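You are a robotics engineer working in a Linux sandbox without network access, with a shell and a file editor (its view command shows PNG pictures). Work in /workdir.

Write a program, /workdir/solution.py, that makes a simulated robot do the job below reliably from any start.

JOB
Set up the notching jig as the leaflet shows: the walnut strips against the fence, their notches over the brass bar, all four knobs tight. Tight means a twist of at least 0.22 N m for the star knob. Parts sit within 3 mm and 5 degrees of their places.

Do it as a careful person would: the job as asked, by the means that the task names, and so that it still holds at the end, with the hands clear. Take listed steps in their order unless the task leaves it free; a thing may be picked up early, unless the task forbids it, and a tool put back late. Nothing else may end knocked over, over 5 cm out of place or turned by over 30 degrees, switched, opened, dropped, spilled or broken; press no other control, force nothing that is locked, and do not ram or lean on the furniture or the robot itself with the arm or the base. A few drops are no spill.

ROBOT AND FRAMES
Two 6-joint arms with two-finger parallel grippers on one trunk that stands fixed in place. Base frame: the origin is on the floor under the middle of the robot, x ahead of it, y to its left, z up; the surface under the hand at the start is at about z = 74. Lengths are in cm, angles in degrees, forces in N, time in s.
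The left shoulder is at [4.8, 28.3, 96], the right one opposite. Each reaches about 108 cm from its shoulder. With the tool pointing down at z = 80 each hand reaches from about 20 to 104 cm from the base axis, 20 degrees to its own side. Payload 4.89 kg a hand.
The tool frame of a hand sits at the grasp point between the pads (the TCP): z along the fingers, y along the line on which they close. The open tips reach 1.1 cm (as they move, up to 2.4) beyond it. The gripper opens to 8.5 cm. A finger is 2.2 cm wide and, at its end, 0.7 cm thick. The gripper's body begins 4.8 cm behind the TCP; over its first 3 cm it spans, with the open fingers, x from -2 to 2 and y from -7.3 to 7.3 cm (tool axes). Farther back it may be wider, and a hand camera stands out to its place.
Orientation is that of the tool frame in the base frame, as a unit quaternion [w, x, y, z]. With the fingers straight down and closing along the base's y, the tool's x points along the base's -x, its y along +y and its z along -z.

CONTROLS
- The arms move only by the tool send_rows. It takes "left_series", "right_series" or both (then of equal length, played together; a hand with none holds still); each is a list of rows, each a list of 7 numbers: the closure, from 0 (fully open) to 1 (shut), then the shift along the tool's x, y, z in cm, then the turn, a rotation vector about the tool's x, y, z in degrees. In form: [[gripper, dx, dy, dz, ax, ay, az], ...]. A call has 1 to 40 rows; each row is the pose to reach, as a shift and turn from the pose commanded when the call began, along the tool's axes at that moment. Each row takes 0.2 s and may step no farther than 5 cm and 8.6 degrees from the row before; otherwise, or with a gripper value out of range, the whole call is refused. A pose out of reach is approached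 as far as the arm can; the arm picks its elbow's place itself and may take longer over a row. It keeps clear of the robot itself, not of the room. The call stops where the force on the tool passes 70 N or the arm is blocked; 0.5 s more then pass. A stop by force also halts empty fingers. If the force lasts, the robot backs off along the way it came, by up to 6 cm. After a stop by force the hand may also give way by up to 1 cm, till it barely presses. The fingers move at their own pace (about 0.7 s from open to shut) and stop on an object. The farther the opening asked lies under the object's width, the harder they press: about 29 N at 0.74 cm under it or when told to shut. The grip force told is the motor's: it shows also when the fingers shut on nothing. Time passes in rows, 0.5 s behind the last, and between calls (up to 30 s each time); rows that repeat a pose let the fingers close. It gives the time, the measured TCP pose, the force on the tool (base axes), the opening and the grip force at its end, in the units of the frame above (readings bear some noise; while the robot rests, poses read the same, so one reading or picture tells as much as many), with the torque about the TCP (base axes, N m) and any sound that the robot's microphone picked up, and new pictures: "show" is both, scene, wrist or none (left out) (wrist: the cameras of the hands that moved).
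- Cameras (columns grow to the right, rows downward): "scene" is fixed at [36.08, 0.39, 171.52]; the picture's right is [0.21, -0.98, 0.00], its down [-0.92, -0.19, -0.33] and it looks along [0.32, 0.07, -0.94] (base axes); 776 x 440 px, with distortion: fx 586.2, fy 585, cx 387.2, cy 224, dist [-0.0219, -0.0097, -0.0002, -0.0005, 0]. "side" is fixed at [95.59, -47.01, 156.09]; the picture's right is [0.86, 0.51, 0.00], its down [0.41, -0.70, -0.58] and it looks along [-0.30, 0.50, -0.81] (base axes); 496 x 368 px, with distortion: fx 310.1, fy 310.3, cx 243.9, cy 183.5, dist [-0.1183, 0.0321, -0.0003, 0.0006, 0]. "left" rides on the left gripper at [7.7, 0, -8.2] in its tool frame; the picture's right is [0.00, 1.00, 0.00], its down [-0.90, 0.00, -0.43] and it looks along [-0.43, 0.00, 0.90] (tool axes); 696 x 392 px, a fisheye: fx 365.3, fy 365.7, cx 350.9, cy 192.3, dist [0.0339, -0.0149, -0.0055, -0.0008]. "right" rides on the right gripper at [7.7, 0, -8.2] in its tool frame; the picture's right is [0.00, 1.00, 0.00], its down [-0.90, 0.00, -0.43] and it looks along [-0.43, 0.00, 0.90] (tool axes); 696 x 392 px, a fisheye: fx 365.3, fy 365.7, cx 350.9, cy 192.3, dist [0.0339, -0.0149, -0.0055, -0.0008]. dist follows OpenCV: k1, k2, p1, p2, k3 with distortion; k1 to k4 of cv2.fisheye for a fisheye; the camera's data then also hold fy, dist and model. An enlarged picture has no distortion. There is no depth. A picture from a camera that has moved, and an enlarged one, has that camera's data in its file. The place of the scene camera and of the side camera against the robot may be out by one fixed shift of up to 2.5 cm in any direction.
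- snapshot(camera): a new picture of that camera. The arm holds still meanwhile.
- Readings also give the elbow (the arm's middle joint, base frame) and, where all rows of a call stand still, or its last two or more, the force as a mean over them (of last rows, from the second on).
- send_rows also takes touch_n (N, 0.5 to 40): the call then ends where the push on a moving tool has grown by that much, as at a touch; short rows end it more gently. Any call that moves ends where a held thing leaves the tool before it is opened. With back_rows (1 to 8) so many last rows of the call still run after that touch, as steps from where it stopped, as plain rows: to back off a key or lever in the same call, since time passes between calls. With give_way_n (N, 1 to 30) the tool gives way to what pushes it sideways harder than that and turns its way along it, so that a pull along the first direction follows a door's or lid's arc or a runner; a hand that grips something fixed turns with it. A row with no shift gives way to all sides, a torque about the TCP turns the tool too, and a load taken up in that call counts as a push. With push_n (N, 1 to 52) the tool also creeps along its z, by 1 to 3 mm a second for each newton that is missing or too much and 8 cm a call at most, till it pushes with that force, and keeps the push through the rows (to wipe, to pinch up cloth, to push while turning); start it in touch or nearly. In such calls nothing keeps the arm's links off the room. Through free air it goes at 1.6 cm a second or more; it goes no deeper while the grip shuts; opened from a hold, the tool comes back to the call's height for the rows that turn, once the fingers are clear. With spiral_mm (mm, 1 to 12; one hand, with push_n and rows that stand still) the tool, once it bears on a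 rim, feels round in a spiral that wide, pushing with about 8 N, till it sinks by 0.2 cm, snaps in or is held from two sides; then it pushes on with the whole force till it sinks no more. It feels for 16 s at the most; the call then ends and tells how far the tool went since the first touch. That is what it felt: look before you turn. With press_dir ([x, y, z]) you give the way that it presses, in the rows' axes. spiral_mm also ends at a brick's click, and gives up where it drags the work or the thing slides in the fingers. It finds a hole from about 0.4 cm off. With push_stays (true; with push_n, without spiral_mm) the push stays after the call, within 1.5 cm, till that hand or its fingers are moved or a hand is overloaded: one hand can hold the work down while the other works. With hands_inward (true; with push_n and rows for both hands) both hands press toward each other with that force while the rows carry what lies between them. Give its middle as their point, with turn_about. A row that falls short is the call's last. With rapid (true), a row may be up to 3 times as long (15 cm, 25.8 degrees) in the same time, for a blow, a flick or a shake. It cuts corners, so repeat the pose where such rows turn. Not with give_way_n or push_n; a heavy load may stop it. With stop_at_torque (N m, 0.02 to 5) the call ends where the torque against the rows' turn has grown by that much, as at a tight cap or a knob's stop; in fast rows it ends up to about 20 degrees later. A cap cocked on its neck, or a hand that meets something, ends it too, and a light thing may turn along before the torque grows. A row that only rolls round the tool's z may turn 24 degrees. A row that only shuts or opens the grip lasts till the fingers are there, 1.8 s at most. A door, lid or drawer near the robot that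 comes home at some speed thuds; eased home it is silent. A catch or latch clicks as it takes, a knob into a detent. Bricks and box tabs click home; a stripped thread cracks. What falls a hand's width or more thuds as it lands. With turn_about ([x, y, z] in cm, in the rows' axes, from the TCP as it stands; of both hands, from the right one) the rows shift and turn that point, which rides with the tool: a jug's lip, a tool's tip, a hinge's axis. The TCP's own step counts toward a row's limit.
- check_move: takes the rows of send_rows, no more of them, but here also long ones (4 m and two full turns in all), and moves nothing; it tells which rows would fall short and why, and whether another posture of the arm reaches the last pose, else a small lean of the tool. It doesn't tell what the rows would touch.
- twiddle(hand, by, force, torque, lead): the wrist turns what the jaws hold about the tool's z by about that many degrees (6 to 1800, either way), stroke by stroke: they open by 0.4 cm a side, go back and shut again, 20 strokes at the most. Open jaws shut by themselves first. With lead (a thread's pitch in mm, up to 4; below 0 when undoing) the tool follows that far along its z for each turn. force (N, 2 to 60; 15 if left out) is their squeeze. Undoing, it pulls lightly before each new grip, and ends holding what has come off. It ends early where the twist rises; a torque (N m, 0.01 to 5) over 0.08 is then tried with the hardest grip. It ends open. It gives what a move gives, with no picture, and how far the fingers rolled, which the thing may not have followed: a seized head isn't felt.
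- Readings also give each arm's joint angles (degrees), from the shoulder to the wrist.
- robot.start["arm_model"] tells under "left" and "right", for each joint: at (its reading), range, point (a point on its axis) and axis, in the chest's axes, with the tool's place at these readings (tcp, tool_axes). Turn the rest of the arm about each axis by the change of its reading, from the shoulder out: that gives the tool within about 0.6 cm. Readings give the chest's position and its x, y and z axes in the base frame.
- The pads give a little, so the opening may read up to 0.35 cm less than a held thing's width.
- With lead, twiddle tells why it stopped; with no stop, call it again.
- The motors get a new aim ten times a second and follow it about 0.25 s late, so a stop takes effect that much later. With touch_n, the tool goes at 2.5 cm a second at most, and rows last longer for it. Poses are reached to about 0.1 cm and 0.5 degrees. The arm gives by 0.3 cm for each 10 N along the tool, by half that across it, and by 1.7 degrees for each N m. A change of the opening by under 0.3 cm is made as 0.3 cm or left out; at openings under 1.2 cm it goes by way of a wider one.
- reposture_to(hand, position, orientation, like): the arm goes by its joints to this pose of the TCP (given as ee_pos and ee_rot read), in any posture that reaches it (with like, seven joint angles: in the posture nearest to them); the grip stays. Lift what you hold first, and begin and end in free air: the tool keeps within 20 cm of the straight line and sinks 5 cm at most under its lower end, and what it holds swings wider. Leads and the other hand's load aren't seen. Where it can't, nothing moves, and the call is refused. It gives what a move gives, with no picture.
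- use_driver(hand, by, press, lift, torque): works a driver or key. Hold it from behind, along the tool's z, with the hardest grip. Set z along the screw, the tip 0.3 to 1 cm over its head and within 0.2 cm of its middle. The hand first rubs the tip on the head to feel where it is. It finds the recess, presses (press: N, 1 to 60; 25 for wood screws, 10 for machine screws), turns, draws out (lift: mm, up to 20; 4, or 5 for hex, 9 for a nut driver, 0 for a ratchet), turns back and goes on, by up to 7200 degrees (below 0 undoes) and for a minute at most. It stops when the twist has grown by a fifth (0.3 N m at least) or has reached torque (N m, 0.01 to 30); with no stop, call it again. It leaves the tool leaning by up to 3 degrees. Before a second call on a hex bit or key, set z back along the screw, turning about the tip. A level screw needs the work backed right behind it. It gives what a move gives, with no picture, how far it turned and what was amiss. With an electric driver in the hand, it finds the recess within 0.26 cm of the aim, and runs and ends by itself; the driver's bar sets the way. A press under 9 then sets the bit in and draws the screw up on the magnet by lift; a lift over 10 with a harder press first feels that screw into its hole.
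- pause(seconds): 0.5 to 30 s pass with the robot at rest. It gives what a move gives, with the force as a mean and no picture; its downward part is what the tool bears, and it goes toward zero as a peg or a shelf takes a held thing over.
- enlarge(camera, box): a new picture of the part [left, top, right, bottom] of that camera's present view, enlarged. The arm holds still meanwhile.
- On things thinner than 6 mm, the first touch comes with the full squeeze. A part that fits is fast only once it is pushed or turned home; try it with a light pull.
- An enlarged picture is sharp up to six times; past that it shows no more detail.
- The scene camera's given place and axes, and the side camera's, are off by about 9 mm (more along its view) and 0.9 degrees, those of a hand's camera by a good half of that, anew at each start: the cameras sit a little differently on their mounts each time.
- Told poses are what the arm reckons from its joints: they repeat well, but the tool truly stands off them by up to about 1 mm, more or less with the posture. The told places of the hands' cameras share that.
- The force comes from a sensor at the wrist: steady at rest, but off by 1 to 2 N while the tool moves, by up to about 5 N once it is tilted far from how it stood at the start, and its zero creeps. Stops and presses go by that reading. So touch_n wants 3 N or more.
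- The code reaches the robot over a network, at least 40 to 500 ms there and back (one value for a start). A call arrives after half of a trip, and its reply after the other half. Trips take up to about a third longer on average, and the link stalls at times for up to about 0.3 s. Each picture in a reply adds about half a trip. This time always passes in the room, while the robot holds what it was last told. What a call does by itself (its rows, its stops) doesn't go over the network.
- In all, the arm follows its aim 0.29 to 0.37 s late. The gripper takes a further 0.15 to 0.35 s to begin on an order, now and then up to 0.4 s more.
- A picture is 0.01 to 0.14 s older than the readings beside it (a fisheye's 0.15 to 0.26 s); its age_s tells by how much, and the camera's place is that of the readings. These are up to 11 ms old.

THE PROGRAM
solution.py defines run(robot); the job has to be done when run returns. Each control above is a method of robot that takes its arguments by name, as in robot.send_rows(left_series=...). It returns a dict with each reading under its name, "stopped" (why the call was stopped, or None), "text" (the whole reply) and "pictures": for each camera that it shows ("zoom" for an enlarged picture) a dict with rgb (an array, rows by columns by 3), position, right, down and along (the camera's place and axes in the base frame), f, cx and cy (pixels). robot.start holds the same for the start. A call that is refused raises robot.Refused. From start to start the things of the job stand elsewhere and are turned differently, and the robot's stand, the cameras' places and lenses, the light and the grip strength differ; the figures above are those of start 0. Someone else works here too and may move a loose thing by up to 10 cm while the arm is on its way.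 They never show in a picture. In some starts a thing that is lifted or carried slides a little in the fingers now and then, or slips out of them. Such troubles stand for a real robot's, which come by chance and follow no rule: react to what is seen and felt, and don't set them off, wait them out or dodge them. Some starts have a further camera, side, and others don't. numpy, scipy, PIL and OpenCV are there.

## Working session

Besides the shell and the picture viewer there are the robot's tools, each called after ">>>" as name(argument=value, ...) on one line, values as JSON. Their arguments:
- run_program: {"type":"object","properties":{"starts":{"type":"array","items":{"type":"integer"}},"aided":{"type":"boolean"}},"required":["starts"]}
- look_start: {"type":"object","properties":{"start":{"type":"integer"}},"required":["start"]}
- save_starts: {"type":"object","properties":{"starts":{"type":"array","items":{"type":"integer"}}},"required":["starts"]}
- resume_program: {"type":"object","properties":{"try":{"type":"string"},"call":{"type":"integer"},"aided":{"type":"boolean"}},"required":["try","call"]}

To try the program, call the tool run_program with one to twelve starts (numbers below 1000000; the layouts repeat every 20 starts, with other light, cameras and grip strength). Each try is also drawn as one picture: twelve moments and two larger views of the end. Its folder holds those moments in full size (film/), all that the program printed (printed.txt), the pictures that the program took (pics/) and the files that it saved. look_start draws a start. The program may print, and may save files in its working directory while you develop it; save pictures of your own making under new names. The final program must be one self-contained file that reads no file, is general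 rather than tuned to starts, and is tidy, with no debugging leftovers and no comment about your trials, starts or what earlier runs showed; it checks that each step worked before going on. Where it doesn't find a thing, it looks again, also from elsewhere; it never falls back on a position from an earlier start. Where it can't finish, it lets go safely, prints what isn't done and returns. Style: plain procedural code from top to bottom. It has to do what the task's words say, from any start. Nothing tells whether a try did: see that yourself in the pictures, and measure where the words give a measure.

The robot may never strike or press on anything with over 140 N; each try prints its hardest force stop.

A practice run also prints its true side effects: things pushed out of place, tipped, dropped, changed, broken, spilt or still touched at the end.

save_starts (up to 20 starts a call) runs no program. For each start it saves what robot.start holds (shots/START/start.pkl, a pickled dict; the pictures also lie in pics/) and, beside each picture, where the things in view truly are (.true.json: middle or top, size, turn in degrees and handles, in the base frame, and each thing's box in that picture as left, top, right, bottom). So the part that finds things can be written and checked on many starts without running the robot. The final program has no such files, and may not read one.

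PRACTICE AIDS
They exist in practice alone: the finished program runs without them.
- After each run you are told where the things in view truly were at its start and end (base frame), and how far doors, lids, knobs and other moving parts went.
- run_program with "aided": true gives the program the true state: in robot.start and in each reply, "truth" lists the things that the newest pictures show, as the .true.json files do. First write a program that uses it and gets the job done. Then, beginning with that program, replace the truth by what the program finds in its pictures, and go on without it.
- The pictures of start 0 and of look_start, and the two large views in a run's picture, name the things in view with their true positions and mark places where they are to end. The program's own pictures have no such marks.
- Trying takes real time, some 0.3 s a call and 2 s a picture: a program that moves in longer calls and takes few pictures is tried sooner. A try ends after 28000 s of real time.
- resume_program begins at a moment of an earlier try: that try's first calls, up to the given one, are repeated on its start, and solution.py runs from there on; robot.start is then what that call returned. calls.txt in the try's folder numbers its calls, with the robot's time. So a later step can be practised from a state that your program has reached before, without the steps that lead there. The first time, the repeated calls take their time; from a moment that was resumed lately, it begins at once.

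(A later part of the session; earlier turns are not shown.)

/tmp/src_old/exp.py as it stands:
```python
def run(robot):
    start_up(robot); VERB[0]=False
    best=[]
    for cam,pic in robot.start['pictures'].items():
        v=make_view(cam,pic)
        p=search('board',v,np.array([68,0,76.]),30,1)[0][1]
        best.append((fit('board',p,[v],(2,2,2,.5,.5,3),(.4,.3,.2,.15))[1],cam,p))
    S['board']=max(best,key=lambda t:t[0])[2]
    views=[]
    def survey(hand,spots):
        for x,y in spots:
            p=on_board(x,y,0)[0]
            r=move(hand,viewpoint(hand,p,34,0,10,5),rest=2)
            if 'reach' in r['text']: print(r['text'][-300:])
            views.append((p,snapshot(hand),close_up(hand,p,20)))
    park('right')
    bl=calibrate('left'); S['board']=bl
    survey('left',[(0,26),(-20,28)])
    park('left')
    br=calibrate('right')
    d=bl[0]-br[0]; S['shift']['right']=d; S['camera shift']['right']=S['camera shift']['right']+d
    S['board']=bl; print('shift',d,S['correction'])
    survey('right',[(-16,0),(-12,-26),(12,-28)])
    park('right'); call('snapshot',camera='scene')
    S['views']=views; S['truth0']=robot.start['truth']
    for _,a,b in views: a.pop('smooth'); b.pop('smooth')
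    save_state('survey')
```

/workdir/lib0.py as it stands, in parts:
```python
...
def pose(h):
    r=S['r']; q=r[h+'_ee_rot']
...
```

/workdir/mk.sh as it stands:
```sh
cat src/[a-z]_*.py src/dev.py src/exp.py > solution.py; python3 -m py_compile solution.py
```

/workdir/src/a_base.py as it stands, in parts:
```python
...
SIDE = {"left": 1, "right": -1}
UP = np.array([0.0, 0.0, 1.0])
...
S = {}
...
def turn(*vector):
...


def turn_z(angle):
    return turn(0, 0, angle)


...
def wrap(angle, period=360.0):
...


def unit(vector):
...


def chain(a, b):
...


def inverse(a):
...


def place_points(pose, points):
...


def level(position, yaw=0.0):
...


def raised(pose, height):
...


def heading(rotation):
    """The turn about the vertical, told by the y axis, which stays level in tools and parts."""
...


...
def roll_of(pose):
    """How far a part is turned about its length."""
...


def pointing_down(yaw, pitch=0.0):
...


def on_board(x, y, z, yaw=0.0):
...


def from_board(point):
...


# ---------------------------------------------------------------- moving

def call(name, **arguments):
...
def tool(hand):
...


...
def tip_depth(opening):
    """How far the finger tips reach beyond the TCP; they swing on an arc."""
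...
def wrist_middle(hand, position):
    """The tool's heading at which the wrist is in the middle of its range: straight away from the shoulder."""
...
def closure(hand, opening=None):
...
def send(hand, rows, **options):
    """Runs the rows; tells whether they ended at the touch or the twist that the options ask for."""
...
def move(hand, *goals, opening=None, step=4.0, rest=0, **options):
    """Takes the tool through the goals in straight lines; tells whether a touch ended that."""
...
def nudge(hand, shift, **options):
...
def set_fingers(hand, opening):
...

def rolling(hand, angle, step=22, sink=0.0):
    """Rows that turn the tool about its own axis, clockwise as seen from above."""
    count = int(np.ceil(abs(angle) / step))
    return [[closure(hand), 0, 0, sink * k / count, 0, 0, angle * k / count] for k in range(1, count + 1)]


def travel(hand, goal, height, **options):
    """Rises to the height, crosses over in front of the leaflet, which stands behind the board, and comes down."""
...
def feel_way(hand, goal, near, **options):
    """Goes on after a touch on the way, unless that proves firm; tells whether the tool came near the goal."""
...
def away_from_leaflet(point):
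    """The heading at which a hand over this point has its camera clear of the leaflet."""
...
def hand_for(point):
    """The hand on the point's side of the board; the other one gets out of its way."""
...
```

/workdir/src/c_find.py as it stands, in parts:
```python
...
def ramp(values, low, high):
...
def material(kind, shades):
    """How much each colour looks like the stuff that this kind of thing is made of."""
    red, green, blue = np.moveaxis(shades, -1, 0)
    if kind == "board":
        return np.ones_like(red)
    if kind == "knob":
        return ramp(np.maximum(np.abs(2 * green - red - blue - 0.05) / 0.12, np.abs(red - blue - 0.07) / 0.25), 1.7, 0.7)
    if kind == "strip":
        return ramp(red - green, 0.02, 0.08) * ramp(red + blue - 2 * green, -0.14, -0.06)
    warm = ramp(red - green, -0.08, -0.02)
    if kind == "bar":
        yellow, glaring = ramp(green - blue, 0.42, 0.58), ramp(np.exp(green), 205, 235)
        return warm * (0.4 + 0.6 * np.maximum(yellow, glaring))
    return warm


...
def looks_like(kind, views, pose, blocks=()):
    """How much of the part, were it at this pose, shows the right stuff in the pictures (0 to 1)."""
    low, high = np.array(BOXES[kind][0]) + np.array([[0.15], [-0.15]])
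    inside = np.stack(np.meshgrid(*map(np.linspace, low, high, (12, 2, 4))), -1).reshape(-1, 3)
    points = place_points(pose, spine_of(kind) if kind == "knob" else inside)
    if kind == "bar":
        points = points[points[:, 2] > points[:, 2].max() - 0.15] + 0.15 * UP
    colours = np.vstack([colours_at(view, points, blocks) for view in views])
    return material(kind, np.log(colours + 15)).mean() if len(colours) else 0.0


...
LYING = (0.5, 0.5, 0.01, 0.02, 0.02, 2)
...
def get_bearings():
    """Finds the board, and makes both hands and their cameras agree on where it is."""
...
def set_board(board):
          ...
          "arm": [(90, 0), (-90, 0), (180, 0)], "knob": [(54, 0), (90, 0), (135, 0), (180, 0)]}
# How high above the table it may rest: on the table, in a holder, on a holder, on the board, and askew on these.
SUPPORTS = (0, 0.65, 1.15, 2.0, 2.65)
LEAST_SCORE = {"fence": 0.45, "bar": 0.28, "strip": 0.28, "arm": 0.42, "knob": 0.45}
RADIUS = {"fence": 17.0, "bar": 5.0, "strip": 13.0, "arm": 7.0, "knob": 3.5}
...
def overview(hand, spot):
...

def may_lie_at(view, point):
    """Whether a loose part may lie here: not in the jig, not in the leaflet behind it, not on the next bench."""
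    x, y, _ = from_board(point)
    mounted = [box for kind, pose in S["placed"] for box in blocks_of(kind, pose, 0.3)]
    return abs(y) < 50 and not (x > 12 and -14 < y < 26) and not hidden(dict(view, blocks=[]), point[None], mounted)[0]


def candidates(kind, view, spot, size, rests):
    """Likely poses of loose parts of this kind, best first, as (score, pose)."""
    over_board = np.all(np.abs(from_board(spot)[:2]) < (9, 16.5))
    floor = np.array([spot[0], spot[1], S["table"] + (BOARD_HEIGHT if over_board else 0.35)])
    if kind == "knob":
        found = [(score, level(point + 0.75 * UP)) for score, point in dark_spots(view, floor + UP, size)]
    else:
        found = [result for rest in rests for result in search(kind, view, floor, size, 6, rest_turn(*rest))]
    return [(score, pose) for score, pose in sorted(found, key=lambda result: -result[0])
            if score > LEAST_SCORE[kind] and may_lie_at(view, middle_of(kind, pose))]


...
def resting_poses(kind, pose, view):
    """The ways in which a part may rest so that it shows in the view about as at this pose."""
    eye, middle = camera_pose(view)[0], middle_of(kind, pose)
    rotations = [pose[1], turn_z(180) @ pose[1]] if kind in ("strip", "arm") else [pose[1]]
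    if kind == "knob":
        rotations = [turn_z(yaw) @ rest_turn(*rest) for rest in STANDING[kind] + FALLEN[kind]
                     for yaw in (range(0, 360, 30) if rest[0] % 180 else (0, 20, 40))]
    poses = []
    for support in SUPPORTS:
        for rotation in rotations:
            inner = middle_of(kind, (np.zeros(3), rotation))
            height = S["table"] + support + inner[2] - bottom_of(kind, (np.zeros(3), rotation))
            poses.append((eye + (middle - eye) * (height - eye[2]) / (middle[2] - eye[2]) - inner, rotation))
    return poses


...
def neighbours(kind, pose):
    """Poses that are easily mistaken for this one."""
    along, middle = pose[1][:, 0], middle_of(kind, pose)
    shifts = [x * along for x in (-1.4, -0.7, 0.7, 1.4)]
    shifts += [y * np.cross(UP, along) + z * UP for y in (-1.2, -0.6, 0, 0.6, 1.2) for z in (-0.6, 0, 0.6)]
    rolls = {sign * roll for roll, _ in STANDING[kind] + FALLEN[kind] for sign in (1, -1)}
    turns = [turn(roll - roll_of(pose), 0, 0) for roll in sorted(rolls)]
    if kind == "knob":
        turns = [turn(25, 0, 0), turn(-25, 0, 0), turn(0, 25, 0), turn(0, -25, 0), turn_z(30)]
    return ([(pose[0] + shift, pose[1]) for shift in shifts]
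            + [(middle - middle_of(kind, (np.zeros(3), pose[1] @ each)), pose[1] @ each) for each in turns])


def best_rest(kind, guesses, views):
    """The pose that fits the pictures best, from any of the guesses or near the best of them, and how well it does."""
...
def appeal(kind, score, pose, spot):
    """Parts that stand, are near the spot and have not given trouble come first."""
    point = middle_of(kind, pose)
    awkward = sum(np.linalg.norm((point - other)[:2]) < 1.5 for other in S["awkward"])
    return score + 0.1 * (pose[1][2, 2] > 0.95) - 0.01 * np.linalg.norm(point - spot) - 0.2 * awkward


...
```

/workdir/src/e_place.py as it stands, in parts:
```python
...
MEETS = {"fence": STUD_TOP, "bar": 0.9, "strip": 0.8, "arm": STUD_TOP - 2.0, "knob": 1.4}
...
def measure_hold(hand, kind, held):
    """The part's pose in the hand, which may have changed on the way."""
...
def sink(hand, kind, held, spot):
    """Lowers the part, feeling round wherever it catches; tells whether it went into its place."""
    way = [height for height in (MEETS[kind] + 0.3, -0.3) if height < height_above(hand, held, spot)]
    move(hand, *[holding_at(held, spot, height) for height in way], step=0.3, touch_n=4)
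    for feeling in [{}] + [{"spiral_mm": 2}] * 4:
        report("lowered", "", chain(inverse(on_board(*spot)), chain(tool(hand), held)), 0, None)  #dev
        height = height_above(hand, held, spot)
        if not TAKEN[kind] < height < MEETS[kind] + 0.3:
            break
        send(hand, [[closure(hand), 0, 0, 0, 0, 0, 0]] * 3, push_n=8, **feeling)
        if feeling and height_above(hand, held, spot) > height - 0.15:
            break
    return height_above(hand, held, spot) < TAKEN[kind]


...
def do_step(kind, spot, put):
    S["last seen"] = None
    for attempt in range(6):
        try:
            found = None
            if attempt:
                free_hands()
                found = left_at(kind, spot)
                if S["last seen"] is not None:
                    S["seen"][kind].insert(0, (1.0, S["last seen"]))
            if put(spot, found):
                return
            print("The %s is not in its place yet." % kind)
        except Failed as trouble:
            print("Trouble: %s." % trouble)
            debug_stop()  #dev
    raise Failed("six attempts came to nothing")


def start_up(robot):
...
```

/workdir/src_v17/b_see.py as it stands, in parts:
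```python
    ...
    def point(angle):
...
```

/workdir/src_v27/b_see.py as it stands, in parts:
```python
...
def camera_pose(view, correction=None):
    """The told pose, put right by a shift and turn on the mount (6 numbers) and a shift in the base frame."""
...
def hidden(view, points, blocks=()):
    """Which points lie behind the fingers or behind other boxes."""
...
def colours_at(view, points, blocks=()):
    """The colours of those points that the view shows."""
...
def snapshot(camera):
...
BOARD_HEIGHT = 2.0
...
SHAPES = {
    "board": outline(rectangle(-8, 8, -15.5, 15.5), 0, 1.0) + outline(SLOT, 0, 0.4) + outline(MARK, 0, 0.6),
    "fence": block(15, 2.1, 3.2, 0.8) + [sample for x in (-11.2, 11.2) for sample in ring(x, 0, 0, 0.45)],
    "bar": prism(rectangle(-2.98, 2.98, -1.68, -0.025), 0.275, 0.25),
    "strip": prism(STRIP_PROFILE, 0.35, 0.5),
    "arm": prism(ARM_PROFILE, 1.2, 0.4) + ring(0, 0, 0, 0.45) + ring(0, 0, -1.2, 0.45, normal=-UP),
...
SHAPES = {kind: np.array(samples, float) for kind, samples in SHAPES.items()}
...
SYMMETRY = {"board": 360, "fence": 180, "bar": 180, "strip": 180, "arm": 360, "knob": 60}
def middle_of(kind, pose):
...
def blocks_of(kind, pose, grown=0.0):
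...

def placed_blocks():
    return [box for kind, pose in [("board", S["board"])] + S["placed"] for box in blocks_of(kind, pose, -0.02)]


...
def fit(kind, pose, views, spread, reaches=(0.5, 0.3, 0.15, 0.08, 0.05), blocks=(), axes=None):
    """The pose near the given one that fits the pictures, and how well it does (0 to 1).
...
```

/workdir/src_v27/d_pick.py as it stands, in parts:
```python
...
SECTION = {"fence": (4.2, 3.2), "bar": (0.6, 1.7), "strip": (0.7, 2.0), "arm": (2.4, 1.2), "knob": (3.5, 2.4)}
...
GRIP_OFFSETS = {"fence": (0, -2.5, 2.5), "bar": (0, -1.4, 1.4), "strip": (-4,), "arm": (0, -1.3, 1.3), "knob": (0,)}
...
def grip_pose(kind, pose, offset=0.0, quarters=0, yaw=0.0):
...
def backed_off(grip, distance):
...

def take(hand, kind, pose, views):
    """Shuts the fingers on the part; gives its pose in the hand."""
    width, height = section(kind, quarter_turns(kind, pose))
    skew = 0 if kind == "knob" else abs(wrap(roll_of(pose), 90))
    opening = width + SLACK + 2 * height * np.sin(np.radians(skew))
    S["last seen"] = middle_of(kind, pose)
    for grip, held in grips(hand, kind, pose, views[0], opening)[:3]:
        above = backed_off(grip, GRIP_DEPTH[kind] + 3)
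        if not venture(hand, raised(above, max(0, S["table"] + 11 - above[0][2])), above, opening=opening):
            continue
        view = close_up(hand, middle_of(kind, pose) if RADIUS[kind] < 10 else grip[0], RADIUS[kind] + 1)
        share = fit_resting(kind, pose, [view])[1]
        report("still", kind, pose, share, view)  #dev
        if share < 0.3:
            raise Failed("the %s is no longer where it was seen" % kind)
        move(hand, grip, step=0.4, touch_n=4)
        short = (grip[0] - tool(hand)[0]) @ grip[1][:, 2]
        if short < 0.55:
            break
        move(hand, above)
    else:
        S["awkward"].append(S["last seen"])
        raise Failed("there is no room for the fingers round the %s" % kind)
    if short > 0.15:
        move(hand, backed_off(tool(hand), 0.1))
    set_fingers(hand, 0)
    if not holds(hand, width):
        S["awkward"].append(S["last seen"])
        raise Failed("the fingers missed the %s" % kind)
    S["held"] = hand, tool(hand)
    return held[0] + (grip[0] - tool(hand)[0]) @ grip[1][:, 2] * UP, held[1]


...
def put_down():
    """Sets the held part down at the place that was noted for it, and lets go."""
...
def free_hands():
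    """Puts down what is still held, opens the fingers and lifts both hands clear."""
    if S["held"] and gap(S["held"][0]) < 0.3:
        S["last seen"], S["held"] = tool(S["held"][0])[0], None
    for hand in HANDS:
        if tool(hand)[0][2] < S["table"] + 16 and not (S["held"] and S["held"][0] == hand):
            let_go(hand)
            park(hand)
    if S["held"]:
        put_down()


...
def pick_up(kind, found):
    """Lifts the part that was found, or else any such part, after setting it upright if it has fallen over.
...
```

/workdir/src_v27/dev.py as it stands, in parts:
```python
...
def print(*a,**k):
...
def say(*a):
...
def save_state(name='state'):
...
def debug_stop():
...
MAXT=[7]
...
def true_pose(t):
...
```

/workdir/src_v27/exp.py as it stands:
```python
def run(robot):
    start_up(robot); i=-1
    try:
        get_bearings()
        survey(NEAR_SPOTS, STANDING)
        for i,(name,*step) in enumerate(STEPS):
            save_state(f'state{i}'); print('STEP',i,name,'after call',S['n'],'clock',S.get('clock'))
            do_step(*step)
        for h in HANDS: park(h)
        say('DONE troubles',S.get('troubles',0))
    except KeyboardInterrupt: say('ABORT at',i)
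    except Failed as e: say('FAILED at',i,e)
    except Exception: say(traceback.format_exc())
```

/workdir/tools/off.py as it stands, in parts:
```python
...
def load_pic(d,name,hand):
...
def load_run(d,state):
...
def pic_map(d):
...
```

View /tmp/m.png

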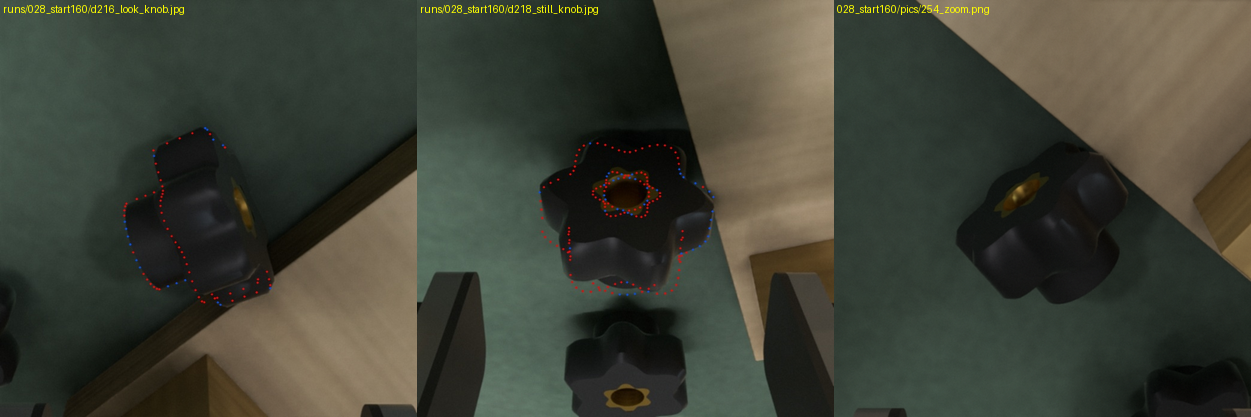

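```bash
cd /workdir; cat > /tmp/sub.py <<'EOF'
def sub(f,a,b):
    s=open(f).read(); assert s.count(a)==1,(f,a,s.count(a)); open(f,'w').write(s.replace(a,b))
A='/workdir/src/a_base.py'; B='/workdir/src/b_see.py'; C='/workdir/src/c_find.py'; D='/workdir/src/d_pick.py'; E='/workdir/src/e_place.py'
EOF
python3 - <<'EOF'
exec(open('/tmp/sub.py').read())
sub(C,'''        return ramp(np.maximum(np.abs(2 * green - red - blue - 0.05) / 0.12, np.abs(red - blue - 0.07) / 0.25), 1.7, 0.7)
''','''        tint = np.maximum(np.abs(2 * green - red - blue - 0.05) / 0.12, np.abs(red - blue - 0.07) / 0.25)
        return ramp(tint, 1.7, 0.7) * ramp(np.exp(green), 160, 125)
''')
sub(B,'''def placed_blocks():''','''def blocks_like(kind, grown):
    """The boxes of those parts of this kind that are already placed."""
    return [box for part in S["placed"] if part[0] == kind for box in blocks_of(*part, grown)]


def placed_blocks():''')
sub(C,'''    """How much of the part, were it at this pose, shows the right stuff in the pictures (0 to 1)."""
''','''    """How much of the part, were it at this pose, shows the right stuff in the pictures (0 to 1).
    What lies in front of a placed part of its kind tells nothing."""
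''')
sub(C,'''    colours = np.vstack([colours_at(view, points, blocks) for view in views])
''','''    colours = []
    for view in views:
        telling = ~hidden(dict(view, blocks=[]), 2 * points - camera_pose(view)[0], blocks_like(kind, 0.1))
        colours.extend(colours_at(view, points[telling], blocks))
''')
sub(C,'''np.log(colours + 15)).mean() if len(colours) else 0.0''','''np.log(np.add(colours, 15))).mean() if colours else 0.0''')
sub(C,'''    """Whether a loose part may lie here: not in the jig, not in the leaflet behind it, not on the next bench."""
    x, y, _ = from_board(point)
    mounted = [box for kind, pose in S["placed"] for box in blocks_of(kind, pose, 0.3)]
    return abs(y) < 50 and not (x > 12 and -14 < y < 26) and not hidden(dict(view, blocks=[]), point[None], mounted)[0]
''','''    """Whether what shows here may be a loose part: not a placed one, not in the leaflet, not on the next bench."""
    x, y, _ = from_board(point)
    placed = hidden(dict(view, blocks=[]), point[None], blocks_like(kind, 0.3))[0]
    return abs(y) < 50 and not (x > 12 and -14 < y < 26) and not placed
''')
sub(C,'def may_lie_at(view, point)','def may_lie_at(kind, view, point)')
sub(C,'may_lie_at(view, middle_of(kind, pose))','may_lie_at(kind, view, middle_of(kind, pose))')
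sub(C,'''    over_board = np.all(np.abs(from_board(spot)[:2]) < (9, 16.5))
    floor = np.array([spot[0], spot[1], S["table"] + (BOARD_HEIGHT if over_board else 0.35)])''','''    floor = np.array([spot[0], spot[1], S["table"] + (BOARD_HEIGHT if over_board(spot) else 0.35)])''')
sub(A,'''# ---------------------------------------------------------------- moving
''','''def over_board(point):
    return bool(np.all(np.abs(from_board(point)[:2]) < (9, 16.5)))


# ---------------------------------------------------------------- moving
''')
sub(C,'''# How high above the table it may rest: on the table, in a holder, on a holder, on the board, and askew on these.
SUPPORTS = (0, 0.65, 1.15, 2.0, 2.65)
''','''# How high above the table it may rest: on it, in a holder, on a holder or on other parts; and on the board or the jig.
SUPPORTS = {False: (0, 0.65, 1.15, 2.0, 2.65), True: (0, 2.0, 2.65, 4.0, 5.2)}
''')
sub(C,'for support in SUPPORTS:','for support in SUPPORTS[over_board(middle)]:')
sub(C,'''    turns = [turn(roll - roll_of(pose), 0, 0) for roll in sorted(rolls)]
''','''    turns = [turn(roll - roll_of(pose), 0, 0) for roll in sorted(rolls)]
    turns += [turn(slope * np.cross(UP, along) @ pose[1]) for slope in (-14, -7, 7, 14)]
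''')
sub(C,'''    """Parts that stand, are near the spot and have not given trouble come first."""''','''    """Parts that lie about on the board come first; then those that stand, are near and have not given trouble."""''')
sub(C,'''    return score + 0.1 * (pose[1][2, 2] > 0.95) - 0.01 * np.linalg.norm(point - spot) - 0.2 * awkward''','''    bonus = 0.4 * over_board(point) + 0.1 * (pose[1][2, 2] > 0.95)
    return score + bonus - 0.01 * np.linalg.norm(point - spot) - 0.2 * awkward''')
sub(D,'''def take(hand, kind, pose, views):''','''def bearing(hand):
    """Presses lightly; gives the level direction from the TCP to the finger that bears on something."""
    before = np.array(S["now"][hand + "_torque"])
    press(hand, 6)
    return unit(np.cross(UP, S["now"][hand + "_torque"] - before))


def drag(hand, kind, pose, way):
    """Sets the shut fingers on top of a part that is hemmed in, and draws it a little way along."""
    middle, top = middle_of(kind, pose), place_points(pose, SHAPES[kind][:, 0])[:, 2].max()
    touching = backed_off((np.array([middle[0], middle[1], top]), pointing_down(heading(tool(hand)[1]))), tip_depth(0))
    move(hand, raised(touching, 3), opening=0, rest=4)
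    if move(hand, raised(touching, -1.2), step=0.4, touch_n=3):
        nudge(hand, 4 * way, step=0.4, push_n=3)
    nudge(hand, 5 * UP)


def take(hand, kind, pose, views):''')
sub(D,'''    S["last seen"] = middle_of(kind, pose)
    for grip''','''    S["last seen"], obstacle = middle_of(kind, pose), None
    for grip''')
sub(D,'''        move(hand, grip, step=0.4, touch_n=4)
        short = (grip[0] - tool(hand)[0]) @ grip[1][:, 2]
        if short < 0.55:
            break
        move(hand, above)
    else:
''','''        if feel_way(hand, grip, 0.55, step=0.4, touch_n=4):
            break
        obstacle = bearing(hand)
        move(hand, above)
    else:
        if obstacle is not None:
            drag(hand, kind, pose, -obstacle)
''')
sub(D,'''    if short > 0.15:
''','''    if np.linalg.norm(grip[0] - tool(hand)[0]) > 0.2:
''')
sub(A,'''def rolling(hand''','''def press(hand, newtons, **options):
    send(hand, [[closure(hand), 0, 0, 0, 0, 0, 0]] * 3, push_n=newtons, **options)


def rolling(hand''')
sub(E,'''        send(hand, [[closure(hand), 0, 0, 0, 0, 0, 0]] * 3, push_n=8, **feeling)''','''        press(hand, 8, **feeling)''')
sub(E,'''                if S["last seen"] is not None:
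                    S["seen"][kind].insert(0, (1.0, S["last seen"]))
''','''                S["seen"][kind][:0] = [(1.0, point) for point in (S["last seen"],) if point is not None]
''')
EOF
cat > /tmp/p1.py <<'EOF'
import sys
sys.path.insert(0,'/workdir/tools')
from off import *
def redo(d,n,step,kind,spot,hand):
    load_run(d,f'state{step}'); pm=pic_map(d)
    views=[load_pic(d,pm[k],hand) for k in [k for k in pm if k<=n][-3:]]
    set_board(fit('board',S['board'],views[:1],LYING,blocks=placed_blocks())[0])
    x,y,z,yaw=spot
    guesses = [on_board(x + slide, y, z + height, yaw + swing) for height in np.arange(0, MEETS[kind] + 0.1, 0.35)
               for slide in (np.arange(-1, 3.6, 0.5) if kind == "strip" else (0,))
               for swing in ((0, -20, 20) if kind in ("knob", "arm") else (0,))]
    t=time.time(); pose,q=best_rest(kind,guesses,views)
    print(d[-12:],n,from_board(pose[0]).round(2),round(roll_of(pose)),'q',round(q,2),'like',round(looks_like(kind,views,pose,placed_blocks()),2),round(time.time()-t))
R='/workdir/runs/'
for d,n,st in (('028_start160',453,5),('028_start160',482,5),('028_start160',524,5),('028_start163',426,5),('028_start163',464,5),('028_start161',382,4),('027_start126',273,5)):
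    redo(R+d,n,st,'strip',(-0.4,0,2,90),'right')
for d in sorted(glob.glob(R+'02[57]_start*')):
    out=[]; step=0; pm=pic_map(d)
    for l in open(d+'/log.txt'):
        m=re.match(r'STEP (\d+)',l)
        if m: step=int(m.group(1))
        m=re.match(r'  #\d+ \S+ send (.)',l)
        if m: hand={'l':'left','r':'right'}[m.group(1)]
        m=re.match(r'check #(\d+) (strip|knob) \[([^\]]*)\] y(\S+)',l)
        if m:
            n=int(m.group(1)); load_run(d,f'state{step}'); kind=m.group(2)
            views=[load_pic(d,pm[k],hand) for k in [k for k in pm if k<=n][-3:]]
            set_board(fit('board',S['board'],views[:1],LYING,blocks=placed_blocks())[0])
            out.append(kind[0]+'%.2f'%looks_like(kind,views,level(np.array(m.group(3).split(),float),float(m.group(4))),placed_blocks()))
    print(d[-12:],*out)
EOF
python3 /tmp/p1.py
```

```text
028_start160 453 [ 2.33 -0.08  2.23] -5 q 0.29 like 0.37 2
028_start160 482 [ 2.39 -0.1   2.03] -2 q 0.29 like 0.35 2
028_start160 524 [2.4  0.04 2.08] -1 q 0.27 like 0.33 2
028_start163 426 [ 2.34 -0.19  2.19] -5 q 0.29 like 0.36 2
028_start163 464 [ 2.32 -0.05  2.26] -4 q 0.26 like 0.33 2
028_start161 382 [-0.41 -0.    1.98] 0 q 0.98 like 0.99 2
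027_start126 273 [-1.09 -0.05  1.97] 0 q 0.91 like 0.98 2
025_start102 k0.64 k0.66 s0.48 s0.44 s0.43 s0.40 k0.72 k0.73
025_start124 k0.66 k0.62 s0.51 s0.50 s0.53 s0.46 k0.77 k0.74
025_start145 k0.64 k0.64 s0.47 s0.51 s0.51 s0.40 k0.72 k0.92
/025_start40 k0.62 k0.66 s0.41 s0.27 s0.26 s0.27 k0.70 k0.72
/025_start43 k0.73 k0.64 s0.54 s0.48 s0.48 s0.49 k0.75 k0.75
/025_start45 k0.70 k0.64 s0.68 s0.61 s0.47 s0.48 k0.70 k0.71
027_start126 k0.95 k0.94 s1.00
027_start128 k0.96 k0.94 s1.00 s1.00 s1.00 s1.00 k1.00 k1.00
027_start145 k0.95 k0.93 s0.90 s1.00 s1.00 s1.00 s1.00 k1.00 k1.00
s/027_start7 k0.96 k0.94 s1.00 s1.00 s1.00 s1.00 k1.00 k1.00
```

```bash
cd /workdir; python3 - <<'EOF'
exec(open('/tmp/sub.py').read())
sub(E,'''for point in (S["last seen"],) if point is not None]''','''for point in (S["last seen"], S["board"][0]) if point is not None]''')
sub(D,'''        S["last seen"], S["held"] = tool(S["held"][0])[0], None
''','''        S["last seen"], S["held"] = np.append(tool(S["held"][0])[0][:2], S["table"] + 1), None
''')
EOF
cat > src/exp_right.py.txt <<'EOF'
_appeal=appeal
def appeal(kind,score,pose,spot):
    return _appeal(kind,score,pose,spot)+0.5*(pose[1][2,2]<0.95 or kind=='knob')*(score<0.68 or kind!='knob')-0.03*np.linalg.norm((middle_of(kind,pose)-spot)[:2])
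def show(kind,near):
    c=[u for u in S['truth'] if true_pose(u)[0]==kind]
    if not c: return 'none'
    u=min(c,key=lambda u:np.linalg.norm((np.array(u['centre'])-near)[:2])); return f"{u['centre']} t{u['tilt']}"
def run(robot):
    start_up(robot); MAXT[0]=30; out=[]
    rng=np.random.default_rng(int(abs(robot.start['left_ee_pos'][0]*1000+robot.start['right_ee_pos'][1]*100))+1)
    try:
        get_bearings()
        T=[t for t in robot.start['truth'] if true_pose(t)[0] in KINDS]
        for t in T[:NMAX]:
            kind,pose=true_pose(t); hand=hand_for(pose[0]); mid=wrist_middle(hand,pose[0])
            named=min([(pose[0],pose[1]@turn_z(a)) for a in range(0,360,SYMMETRY[kind])],key=lambda p:abs(wrap(heading(p[1])-mid-away_from_leaflet(pose[0]))))
            grip=grip_pose(kind,named,GRIP_OFFSETS[kind][0])
            try:
                travel(hand,backed_off(grip,4),87,opening=SECTION[kind][0]+1.2); move(hand,grip,step=1,touch_n=6); set_fingers(hand,0)
                move(hand,backed_off(tool(hand),rng.uniform(5,7)),step=1.5)
                move(hand,(tool(hand)[0],tool(hand)[1]@turn(rng.choice([-1,1])*rng.uniform(*TILT),0,0)))
                set_fingers(hand,SECTION[kind][0]+1); nudge(hand,8*UP)
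            except Failed as e: print('setup',e)
            overview(hand,pose[0]); line=show(kind,pose[0]); print('CASE',S['n'],line); save_state(f"case{S['n']}")
            S['last seen']=pose[0]
            for attempt in range(4):
                try:
                    free_hands(); S['seen'][kind]=[(1.0,S['last seen'])]
                    hand,held=pick_up(kind,None)
                    travel(hand,chain(on_board(-2,0,8,heading(chain(tool(hand),held)[1])),inverse(held)),87,rest=2)
                    if kind!='fence': measure_hold(hand,kind,held)
                    back=chain(level(pose[0],heading(chain(tool(hand),held)[1])),inverse(held)); S['held']=hand,back
                    put_down(); line+=f' ok{attempt}'; break
                except Failed as e:
                    print('Trouble',e); line+=' ['+str(e)[:40]+']'; debug_stop()
            say(line)
    except KeyboardInterrupt: say('ABORT')
    except Failed as e: say('FAILED',e)
    except Exception: say(traceback.format_exc())
KINDS=('knob',); NMAX=4; TILT=(45,60)
EOF
cp src/exp_right.py.txt src/exp.py; sh mk.sh && echo ok
```

```text
ok
```

>>> run_program(starts=[160,164], aided=true)

```text
start 160: the program ran to its end; ended at 451 s after 177 calls; force stops 0; side effects: none; picture: runs/029_start160/film.png
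truly, at the start (base frame, cm): notching board middle [69.5, 2.9, 77.3], turned -90.0 degrees; pine fence middle [54.9, 3.2, 75.6], turned -93.0 degrees; brass index bar middle [48.7, 25.8, 74.8], turned 139.0 degrees; walnut strip middle [69.5, 34.2, 75.7], turned 0.0 degrees; walnut strip middle [69.5, 30.6, 75.7], turned 0.0 degrees; walnut strip middle [69.5, 27.0, 75.7], turned 0.0 degrees; walnut strip middle [69.5, 23.4, 75.7], turned 0.0 degrees; hold-down arm middle [61.8, -24.4, 75.6], turned -147.0 degrees; hold-down arm middle [47.9, -10.2, 74.8], turned 14.0 degrees; star knob middle [83.5, -22.6, 75.2], turned -47.0 degrees; star knob middle [71.6, -22.5, 75.2], turned -89.0 degrees; star knob middle [77.0, -16.4, 75.2], turned 82.0 degrees; star knob middle [85.7, -30.7, 75.2], turned 58.0 degrees; corner peg middle [61.7, -53.0, 76.2], turned -90.0 degrees; corner peg middle [66.2, -53.0, 76.2], turned -90.0 degrees
truly, at the end (base frame, cm): notching board middle [69.5, 2.9, 77.3], turned -90.0 degrees; pine fence middle [54.9, 3.2, 75.6], turned -93.0 degrees; brass index bar middle [48.7, 25.8, 74.8], turned 139.0 degrees; walnut strip middle [69.5, 34.2, 75.7], turned 0.0 degrees; walnut strip middle [69.5, 30.6, 75.7], turned 0.0 degrees; walnut strip middle [69.5, 27.0, 75.7], turned 0.0 degrees; walnut strip middle [69.5, 23.4, 75.7], turned 0.0 degrees; hold-down arm middle [61.8, -24.4, 75.6], turned -147.0 degrees; hold-down arm middle [47.9, -10.2, 74.8], turned 14.0 degrees; star knob middle [94.9, -32.7, 75.5], turned 6.0 degrees; star knob middle [77.0, -16.4, 75.2], turned -80.0 degrees; star knob middle [81.0, -17.7, 75.5], turned 53.0 degrees; star knob middle [85.6, -30.7, 75.2], turned 51.0 degrees; corner peg middle [75.2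, -53.0, 76.2], turned -90.0 degrees; corner peg middle [70.7, -53.0, 76.2], turned -90.0 degrees; corner peg middle [66.2, -53.0, 76.2], turned -90.0 degrees
[85.6, -30.9, 75.2] t0 ok0
none ok0
[81.0, -17.7, 75.5] t54 ok0
[83.5, -22.9, 75.2] t0 ok0

start 164: the program ran to its end; ended at 438 s after 178 calls; force stops 0; side effects: none; picture: runs/029_start164/film.png
truly, at the start (base frame, cm): notching board middle [65.5, -2.2, 77.3], turned -90.0 degrees; pine fence middle [49.1, 1.2, 75.6], turned -84.0 degrees; brass index bar middle [41.7, 27.0, 74.8], turned -65.0 degrees; walnut strip middle [64.5, 29.2, 75.7], turned 0.0 degrees; walnut strip middle [64.5, 25.6, 75.7], turned 0.0 degrees; walnut strip middle [64.5, 22.0, 75.7], turned 0.0 degrees; walnut strip middle [64.5, 18.4, 75.7], turned 0.0 degrees; hold-down arm middle [47.3, -30.6, 74.8], turned 38.0 degrees; hold-down arm middle [50.5, -20.4, 74.8], turned 72.0 degrees; star knob middle [64.7, -28.5, 75.2], turned -15.0 degrees; star knob middle [71.2, -35.6, 75.2], turned -27.0 degrees; star knob middle [75.8, -26.2, 75.2], turned -73.0 degrees; star knob middle [88.7, -31.3, 75.2], turned -87.0 degrees; corner peg middle [61.2, -58.0, 76.2], turned -90.0 degrees; corner peg middle [65.7, -58.0, 76.2], turned -90.0 degrees; corner peg middle [56.7, -58.0, 76.2], turned -90.0 degrees
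truly, at the end (base frame, cm): notching board middle [65.5, -2.2, 77.3], turned -90.0 degrees; pine fence middle [49.1, 1.2, 75.6], turned -84.0 degrees; brass index bar middle [41.7, 27.0, 74.8], turned -65.0 degrees; walnut strip middle [64.5, 29.2, 75.7], turned 0.0 degrees; walnut strip middle [64.5, 25.6, 75.7], turned 0.0 degrees; walnut strip middle [64.5, 22.0, 75.7], turned 0.0 degrees; walnut strip middle [64.5, 18.4, 75.7], turned 0.0 degrees; hold-down arm middle [47.3, -30.6, 74.8], turned 38.0 degrees; hold-down arm middle [50.5, -20.4, 74.8], turned 72.0 degrees; star knob middle [71.3, -35.6, 75.2], turned -18.0 degrees; star knob middle [78.4, -44.3, 75.2], turned 88.0 degrees; star knob middle [88.8, -31.2, 75.2], turned -73.0 degrees; star knob middle [98.3, -44.0, 75.2], turned -154.0 degrees; leaflet middle [89.4, 1.3, 87.3], turned -86.0 degrees; corner peg middle [70.2, -58.0, 76.2], turned -90.0 degrees; corner peg middle [65.7, -58.0, 76.2], turned -90.0 degrees
[64.8, -34.2, 75.2] t0 ok0
[64.7, -28.5, 75.2] t0 ok0
[71.3, -35.6, 75.2] t0 ok0
[75.9, -26.2, 75.2] t0 ok0
```

```bash
cd /workdir; cat > src/exp_right.py.txt <<'EOF'
def appeal(kind,score,pose,spot):
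    return score-0.1*np.linalg.norm((middle_of(kind,pose)-spot)[:2])
def things(kind):
    snapshot('scene'); return [u for u in S['truth'] if true_pose(u)[0]==kind]
def run(robot):
    start_up(robot); MAXT[0]=30
    rng=np.random.default_rng(int(abs(robot.start['left_ee_pos'][0]*1000+robot.start['right_ee_pos'][1]*100))+SEED)
    try:
        get_bearings()
        T=[t for t in robot.start['truth'] if true_pose(t)[0] in KINDS]
        for t in T[:NMAX]:
            kind,pose=true_pose(t); hand=hand_for(pose[0]); mid=wrist_middle(hand,pose[0])
            named=min([(pose[0],pose[1]@turn_z(a)) for a in range(0,360,SYMMETRY[kind])],key=lambda p:abs(wrap(heading(p[1])-mid-away_from_leaflet(pose[0]))))
            grip=grip_pose(kind,named,GRIP_OFFSETS[kind][0])
            try:
                travel(hand,backed_off(grip,4),87,opening=SECTION[kind][0]+1.2); move(hand,grip,step=1,touch_n=6); set_fingers(hand,0)
                move(hand,backed_off(tool(hand),8),step=1.5)
                p=tool(hand)[0]
                if rng.random()<0.4: p=on_board(rng.uniform(-6,3),rng.uniform(-14,0),9)[0]
                R=pointing_down(rng.uniform(-60,60)-20*SIDE[hand]*0,-rng.uniform(*TILT)*PITCH)
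                move(hand,(p,R)); move(hand,(p-rng.uniform(2,4)*UP,R),touch_n=4)
                set_fingers(hand,SECTION[kind][0]+1); nudge(hand,8*UP); move(hand,(tool(hand)[0],pointing_down(0)))
            except Failed as e: print('setup',e)
            overview(hand,np.append(p[:2],75)); c=[u for u in S['truth'] if true_pose(u)[0]==kind and min(np.linalg.norm(np.subtract(u['centre'],w['centre'])) for w in T if w is not t)>0.5]
            if not c: say('lost'); continue
            u=min(c,key=lambda u:np.linalg.norm(np.subtract(u['centre'],p)))
            line=f"{u['centre']} t{u['tilt']}"; print('CASE',S['n'],line); save_state(f"case{S['n']}")
            S['last seen']=np.array(u['centre'],float)
            for attempt in range(4):
                try:
                    free_hands(); S['seen'][kind]=[(1.0,S['last seen'])]
                    hand,held=pick_up(kind,None)
                    travel(hand,chain(on_board(-2,0,8,heading(chain(tool(hand),held)[1])),inverse(held)),87,rest=2)
                    if kind!='fence': measure_hold(hand,kind,held)
                    back=chain(level(pose[0],heading(chain(tool(hand),held)[1])),inverse(held)); S['held']=hand,back
                    put_down(); line+=f' ok{attempt}'; break
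                except Failed as e:
                    print('Trouble',e); line+=' ['+str(e)[:40]+']'; debug_stop()
            say(line)
    except KeyboardInterrupt: say('ABORT')
    except Failed as e: say('FAILED',e)
    except Exception: say(traceback.format_exc())
KINDS=('knob',); NMAX=4; TILT=(55,75); SEED=1; PITCH=-1
EOF
cp src/exp_right.py.txt src/exp.py; sh mk.sh && python3 - <<'EOF'
import sys; sys.path.insert(0,'/workdir/tools')
from off import *
R=pointing_down(0,60); print('fingers',R[:,2].round(2),'camera at',(R@[7.7,0,-8.2]).round(1))
EOF
```

```text
fingers [-0.87  0.   -0.5 ] camera at [ 3.3  0.  10.8]
```

```bash
cd /workdir; sed -i 's/R=pointing_down(rng.uniform(-60,60)-20\*SIDE\[hand\]\*0,/R=pointing_down(rng.uniform(-168,-120)*SIDE[hand],/' src/exp_right.py.txt; sed -i 's/                move(hand,(p,R)); move/                move(hand,(p+3*UP,pointing_down(heading(R))),(p,R)); move/' src/exp_right.py.txt; cp src/exp_right.py.txt src/exp.py; sh mk.sh && echo ok
```

```text
ok
```

>>> run_program(starts=[160,164], aided=true)

```text
start 160: the program ran to its end; ended at 81 s after 39 calls; force stops 0; side effects: none; picture: runs/030_start160/film.png
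truly, at the start (base frame, cm): notching board middle [69.5, 2.9, 77.3], turned -90.0 degrees; pine fence middle [54.9, 3.2, 75.6], turned -93.0 degrees; brass index bar middle [48.7, 25.8, 74.8], turned 139.0 degrees; walnut strip middle [69.5, 34.2, 75.7], turned 0.0 degrees; walnut strip middle [69.5, 30.6, 75.7], turned 0.0 degrees; walnut strip middle [69.5, 27.0, 75.7], turned 0.0 degrees; walnut strip middle [69.5, 23.4, 75.7], turned 0.0 degrees; hold-down arm middle [61.8, -24.4, 75.6], turned -147.0 degrees; hold-down arm middle [47.9, -10.2, 74.8], turned 14.0 degrees; star knob middle [83.5, -22.6, 75.2], turned -47.0 degrees; star knob middle [71.6, -22.5, 75.2], turned -89.0 degrees; star knob middle [77.0, -16.4, 75.2], turned 82.0 degrees; star knob middle [85.7, -30.7, 75.2], turned 58.0 degrees; corner peg middle [61.7, -53.0, 76.2], turned -90.0 degrees; corner peg middle [66.2, -53.0, 76.2], turned -90.0 degrees
truly, at the end (base frame, cm): notching board middle [69.5, 2.9, 77.3], turned -90.0 degrees; pine fence middle [54.9, 3.2, 75.6], turned -93.0 degrees; brass index bar middle [48.7, 25.8, 74.8], turned 139.0 degrees; walnut strip middle [69.5, 34.2, 75.7], turned 0.0 degrees; walnut strip middle [69.5, 30.6, 75.7], turned 0.0 degrees; walnut strip middle [69.5, 27.0, 75.7], turned 0.0 degrees; walnut strip middle [69.5, 23.4, 75.7], turned 0.0 degrees; hold-down arm middle [61.8, -24.4, 75.6], turned -147.0 degrees; hold-down arm middle [47.9, -10.2, 74.8], turned 14.0 degrees; star knob middle [80.3, -23.9, 75.7], turned -53.0 degrees; star knob middle [71.6, -22.5, 75.2], turned -89.0 degrees; star knob middle [77.0, -16.4, 75.2], turned 82.0 degrees; star knob middle [85.7, -30.7, 75.2], turned 58.0 degrees; leaflet middle [96.0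, 3.6, 87.3], turned -88.0 degrees; corner peg middle [61.7, -53.0, 76.2], turned -90.0 degrees; numbered cross strip middle [80.8, -64.5, 75.6], turned -90.0 degrees
Traceback (most recent call last):
  File "solution.py", line 1630, in run
    overview(hand,np.append(p[:2],75)); c=[u for u in S['truth'] if true_pose(u)[0]==kind and min(np.linalg.norm(np.subtract(u['centre'],w['centre'])) for w in T if w is not t)>0.5]
                            ^
UnboundLocalError: cannot access local variable 'p' where it is not associated with a value

start 164: the program ran to its end; ended at 565 s after 213 calls; force stops 0; side effects: none; picture: runs/030_start164/film.png
truly, at the start (base frame, cm): notching board middle [65.5, -2.2, 77.3], turned -90.0 degrees; pine fence middle [49.1, 1.2, 75.6], turned -84.0 degrees; brass index bar middle [41.7, 27.0, 74.8], turned -65.0 degrees; walnut strip middle [64.5, 29.2, 75.7], turned 0.0 degrees; walnut strip middle [64.5, 25.6, 75.7], turned 0.0 degrees; walnut strip middle [64.5, 22.0, 75.7], turned 0.0 degrees; walnut strip middle [64.5, 18.4, 75.7], turned 0.0 degrees; hold-down arm middle [47.3, -30.6, 74.8], turned 38.0 degrees; hold-down arm middle [50.5, -20.4, 74.8], turned 72.0 degrees; star knob middle [64.7, -28.5, 75.2], turned -15.0 degrees; star knob middle [71.2, -35.6, 75.2], turned -27.0 degrees; star knob middle [75.8, -26.2, 75.2], turned -73.0 degrees; star knob middle [88.7, -31.3, 75.2], turned -87.0 degrees; corner peg middle [61.2, -58.0, 76.2], turned -90.0 degrees; corner peg middle [65.7, -58.0, 76.2], turned -90.0 degrees; corner peg middle [56.7, -58.0, 76.2], turned -90.0 degrees
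truly, at the end (base frame, cm): notching board middle [65.5, -2.2, 77.3], turned -90.0 degrees; pine fence middle [49.1, 1.3, 75.6], turned -84.0 degrees; brass index bar middle [41.7, 27.0, 74.8], turned -65.0 degrees; walnut strip middle [64.5, 29.2, 75.7], turned 0.0 degrees; walnut strip middle [64.5, 25.6, 75.7], turned 0.0 degrees; walnut strip middle [64.5, 22.0, 75.7], turned 0.0 degrees; walnut strip middle [64.5, 18.4, 75.7], turned 0.0 degrees; hold-down arm middle [47.3, -30.6, 74.8], turned 38.0 degrees; hold-down arm middle [50.5, -20.4, 74.8], turned 72.0 degrees; star knob middle [64.8, -28.5, 75.2], turned -12.0 degrees; star knob middle [71.2, -35.5, 75.2], turned 168.0 degrees; star knob middle [75.9, -26.2, 75.2], turned -13.0 degrees; star knob middle [69.2, -8.2, 77.7], turned 17.0 degrees; leaflet middle [89.1, 1.2, 87.3], turned -87.0 degrees
[75.0, -29.5, 75.2] t180 ok0
[71.1, -7.9, 77.5] t56 ok0
[67.2, -8.5, 77.2] t180 ok0
FAILED the right hand was stopped: stopped in row 6 (right hand): the arm was blocked (arm near the robot's body); the commanded pose is now the measured one
```

```bash
cd /workdir; grep -E "setup" runs/030_start160/log.txt | cut -c1-200; grep -E "^(CASE|look|still|Trouble|setup|held)|reach|blocked|thud" runs/030_start164/log.txt | sed -E 's/ T\[[^]]*\]//; s/ +/ /g' | cut -c1-230; tail -12 runs/030_start164/log.txt | sed -E 's/ T\[[^]]*\]//; s/ +/ /g' | cut -c1-260
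```

```text
setup the right hand was stopped: stopped in row 6 (right hand): the held thing left the tool; the commanded pose is now the measured one
CASE 46 [75.0, -29.5, 75.2] t180
look #52 knob [ 74.99 -29.49 73.93] y-135.88 t[ -0. 179.47] q=0.78 [ 0.96 -179.96] ERR[-0.01 0.01 -2.47] -1
still #54 knob [ 74.99 -29.49 73.93] y-135.88 t[ -0. 179.47] q=0.72 ERR[-0.01 0.01 -2.47] -1
look #69 knob [60.39 -2.38 77.66] y-98.75 t[ 2.85 127.41] q=0.88 [ 1. 91.35] ERR[ 1.19 -0.28 -1.24] 4
still #71 knob [60.39 -2.38 77.66] y-98.75 t[ 2.85 127.41] q=0.54 ERR[ 1.19 -0.28 -1.24] 4
look #86 knob [59.56 -2.22 78.36] y17.81 t[-0.07 0.51] q=0.91 [ 1. -0.07] ERR[-0.04 -0.02 -0.04] -0
still #88 knob [59.56 -2.22 78.36] y17.81 t[-0.07 0.51] q=0.91 ERR[-0.04 -0.02 -0.04] -0
held #94 knob [63.52 -2.2 83.73] y78.12 t[0.3 0.57] q=0.93 d=[ 0.03 0. -0.19] y0.14 t[-0.03 0.54] ERR[ 0.02 0.1 -0.17] 0
CASE 109 [71.1, -7.9, 77.5] t56
look #115 knob [71.46 -8.83 78.12] y21.73 t[55.62 0.03] q=0.69 [ 0.85 55.62] ERR[ 0.36 -0.93 -0.58] -0
still #117 knob [71.46 -8.83 78.12] y21.73 t[55.62 0.03] q=0.98 ERR[ 0.36 -0.93 -0.58] -0
look #132 knob [59.97 -2.29 78.33] y18.50 t[-0.1 0.53] q=0.89 [ 1. -0.1] ERR[-0.03 0.01 -0.07] -1
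still #134 knob [59.97 -2.29 78.33] y18.50 t[-0.1 0.53] q=0.90 ERR[-0.03 0.01 -0.07] -1
held #140 knob [63.44 -2.14 83.75] y78.56 t[-0.04 0.18] q=0.92 d=[ 0.08 0.03 -0.11] y0.16 t[-0.02 0.02] ERR[-0.06 0.06 -0.25] 1
CASE 155 [67.2, -8.5, 77.2] t180
look #161 knob [67.17 -8.51 75.92] y164.40 t[ 0. 179.49] q=0.79 [ 0.91 179.72] ERR[-0.03 -0.01 -2.48] -1
still #163 knob [67.17 -8.51 75.92] y164.40 t[ 0. 179.49] q=0.81 ERR[-0.03 -0.01 -2.48] -1
look #178 knob [60.39 -2.35 77.63] y-88.68 t[ 13.18 122.18] q=0.83 [ 1. 91.56] ERR[ 1.19 -0.25 -1.27] 26
still #180 knob [60.39 -2.35 77.63] y-88.68 t[ 13.18 122.18] q=0.55 ERR[ 1.19 -0.25 -1.27] 26
look #195 knob [59.37 -2.1 78.34] y17.56 t[-0.39 0.12] q=0.89 [ 1. -0.39] ERR[-0.03 -0. -0.06] 1
still #197 knob [59.37 -2.1 78.34] y17.56 t[-0.39 0.12] q=0.92 ERR[-0.03 -0. -0.06] 1
held #203 knob [63.52 -2.19 83.69] y77.51 t[-0.03 0.23] q=0.91 d=[ 0.04 0.04 -0.16] y-0.15 t[-0.05 0.39] ERR[-0.08 0.11 -0.21] 1
 #212 563.5 send r p[ 65.45 -10.18 85.26] y164.4 l73.9 F[ 1.6 0.7 -2.4] g3.45/44.7 the right forearm leant on something, up to 25 N | stops so far: 1 | stopped in row 23 (right hand): the arm was blocked (forearm on something outs
setup the right hand was stopped: stopped in row 23 (right hand): the arm was blocked (forearm on something outside); the commanded pose is now the measured one
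 #213 565.3 send r p[ 65.6 -10.11 87.57] y150.9 l68.3 F[ 1.3 0.8 -2.6] g8.53/0.1 the right forearm leant on something, up to 10 N | stops so far: 2 | stopped in row 6 (right hand): the arm was blocked (arm near the robot's body); 
FAILED the right hand was stopped: stopped in row 6 (right hand): the arm was blocked (arm near the robot's body); the commanded pose is now the measured one
 #205 545.1 send r {'touch_n': 4} p[ 75.84 -26.19 77.28] y77.8 l0.3 F[-0.3 0.3 0.6] g3.48/44.9 stopped in row 7 (right hand): TOUCH'
 #206 546.9 send r p[ 75.84 -26.19 77.27] y77.8 l0.3 F[-0.3 0.5 0.4] g4.67/0.1 
 #207 549.0 send r p[ 75.81 -26.16 85.88] y77.8 l0.3 F[-0.5 -0.1 0. ] g4.67/0.0 
[67.2, -8.5, 77.2] t180 ok0
 #208 551.4 send r p[ 88.66 -31.37 81.25] y62.9 l0.1 F[-0.1 0.3 0.4] g4.65/0.0 
 #209 553.8 send r {'touch_n': 6} p[ 88.74 -31.32 77.3 ] y62.9 l0.2 F[-0.6 0.3 0.5] g4.67/0.0 
 #210 555.5 send r p[ 88.75 -31.32 77.32] y62.9 l0.2 F[-0.6 0.2 0.7] g3.45/44.9 
 #211 557.7 send r p[ 88.72 -31.29 85.32] y62.9 l0.2 F[-0.2 0. -0.5] g3.45/45.0 
 #212 563.5 send r p[ 65.45 -10.18 85.26] y164.4 l73.9 F[ 1.6 0.7 -2.4] g3.45/44.7 the right forearm leant on something, up to 25 N | stops so far: 1 | stopped in row 23 (right hand): the arm was blocked (forearm on something outside); the commanded pose is no
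setup the right hand was stopped: stopped in row 23 (right hand): the arm was blocked (forearm on something outside); the commanded pose is now the measured one
 #213 565.3 send r p[ 65.6 -10.11 87.57] y150.9 l68.3 F[ 1.3 0.8 -2.6] g8.53/0.1 the right forearm leant on something, up to 10 N | stops so far: 2 | stopped in row 6 (right hand): the arm was blocked (arm near the robot's body); the commanded pose is now the 
FAILED the right hand was stopped: stopped in row 6 (right hand): the arm was blocked (arm near the robot's body); the commanded pose is now the measured one
```

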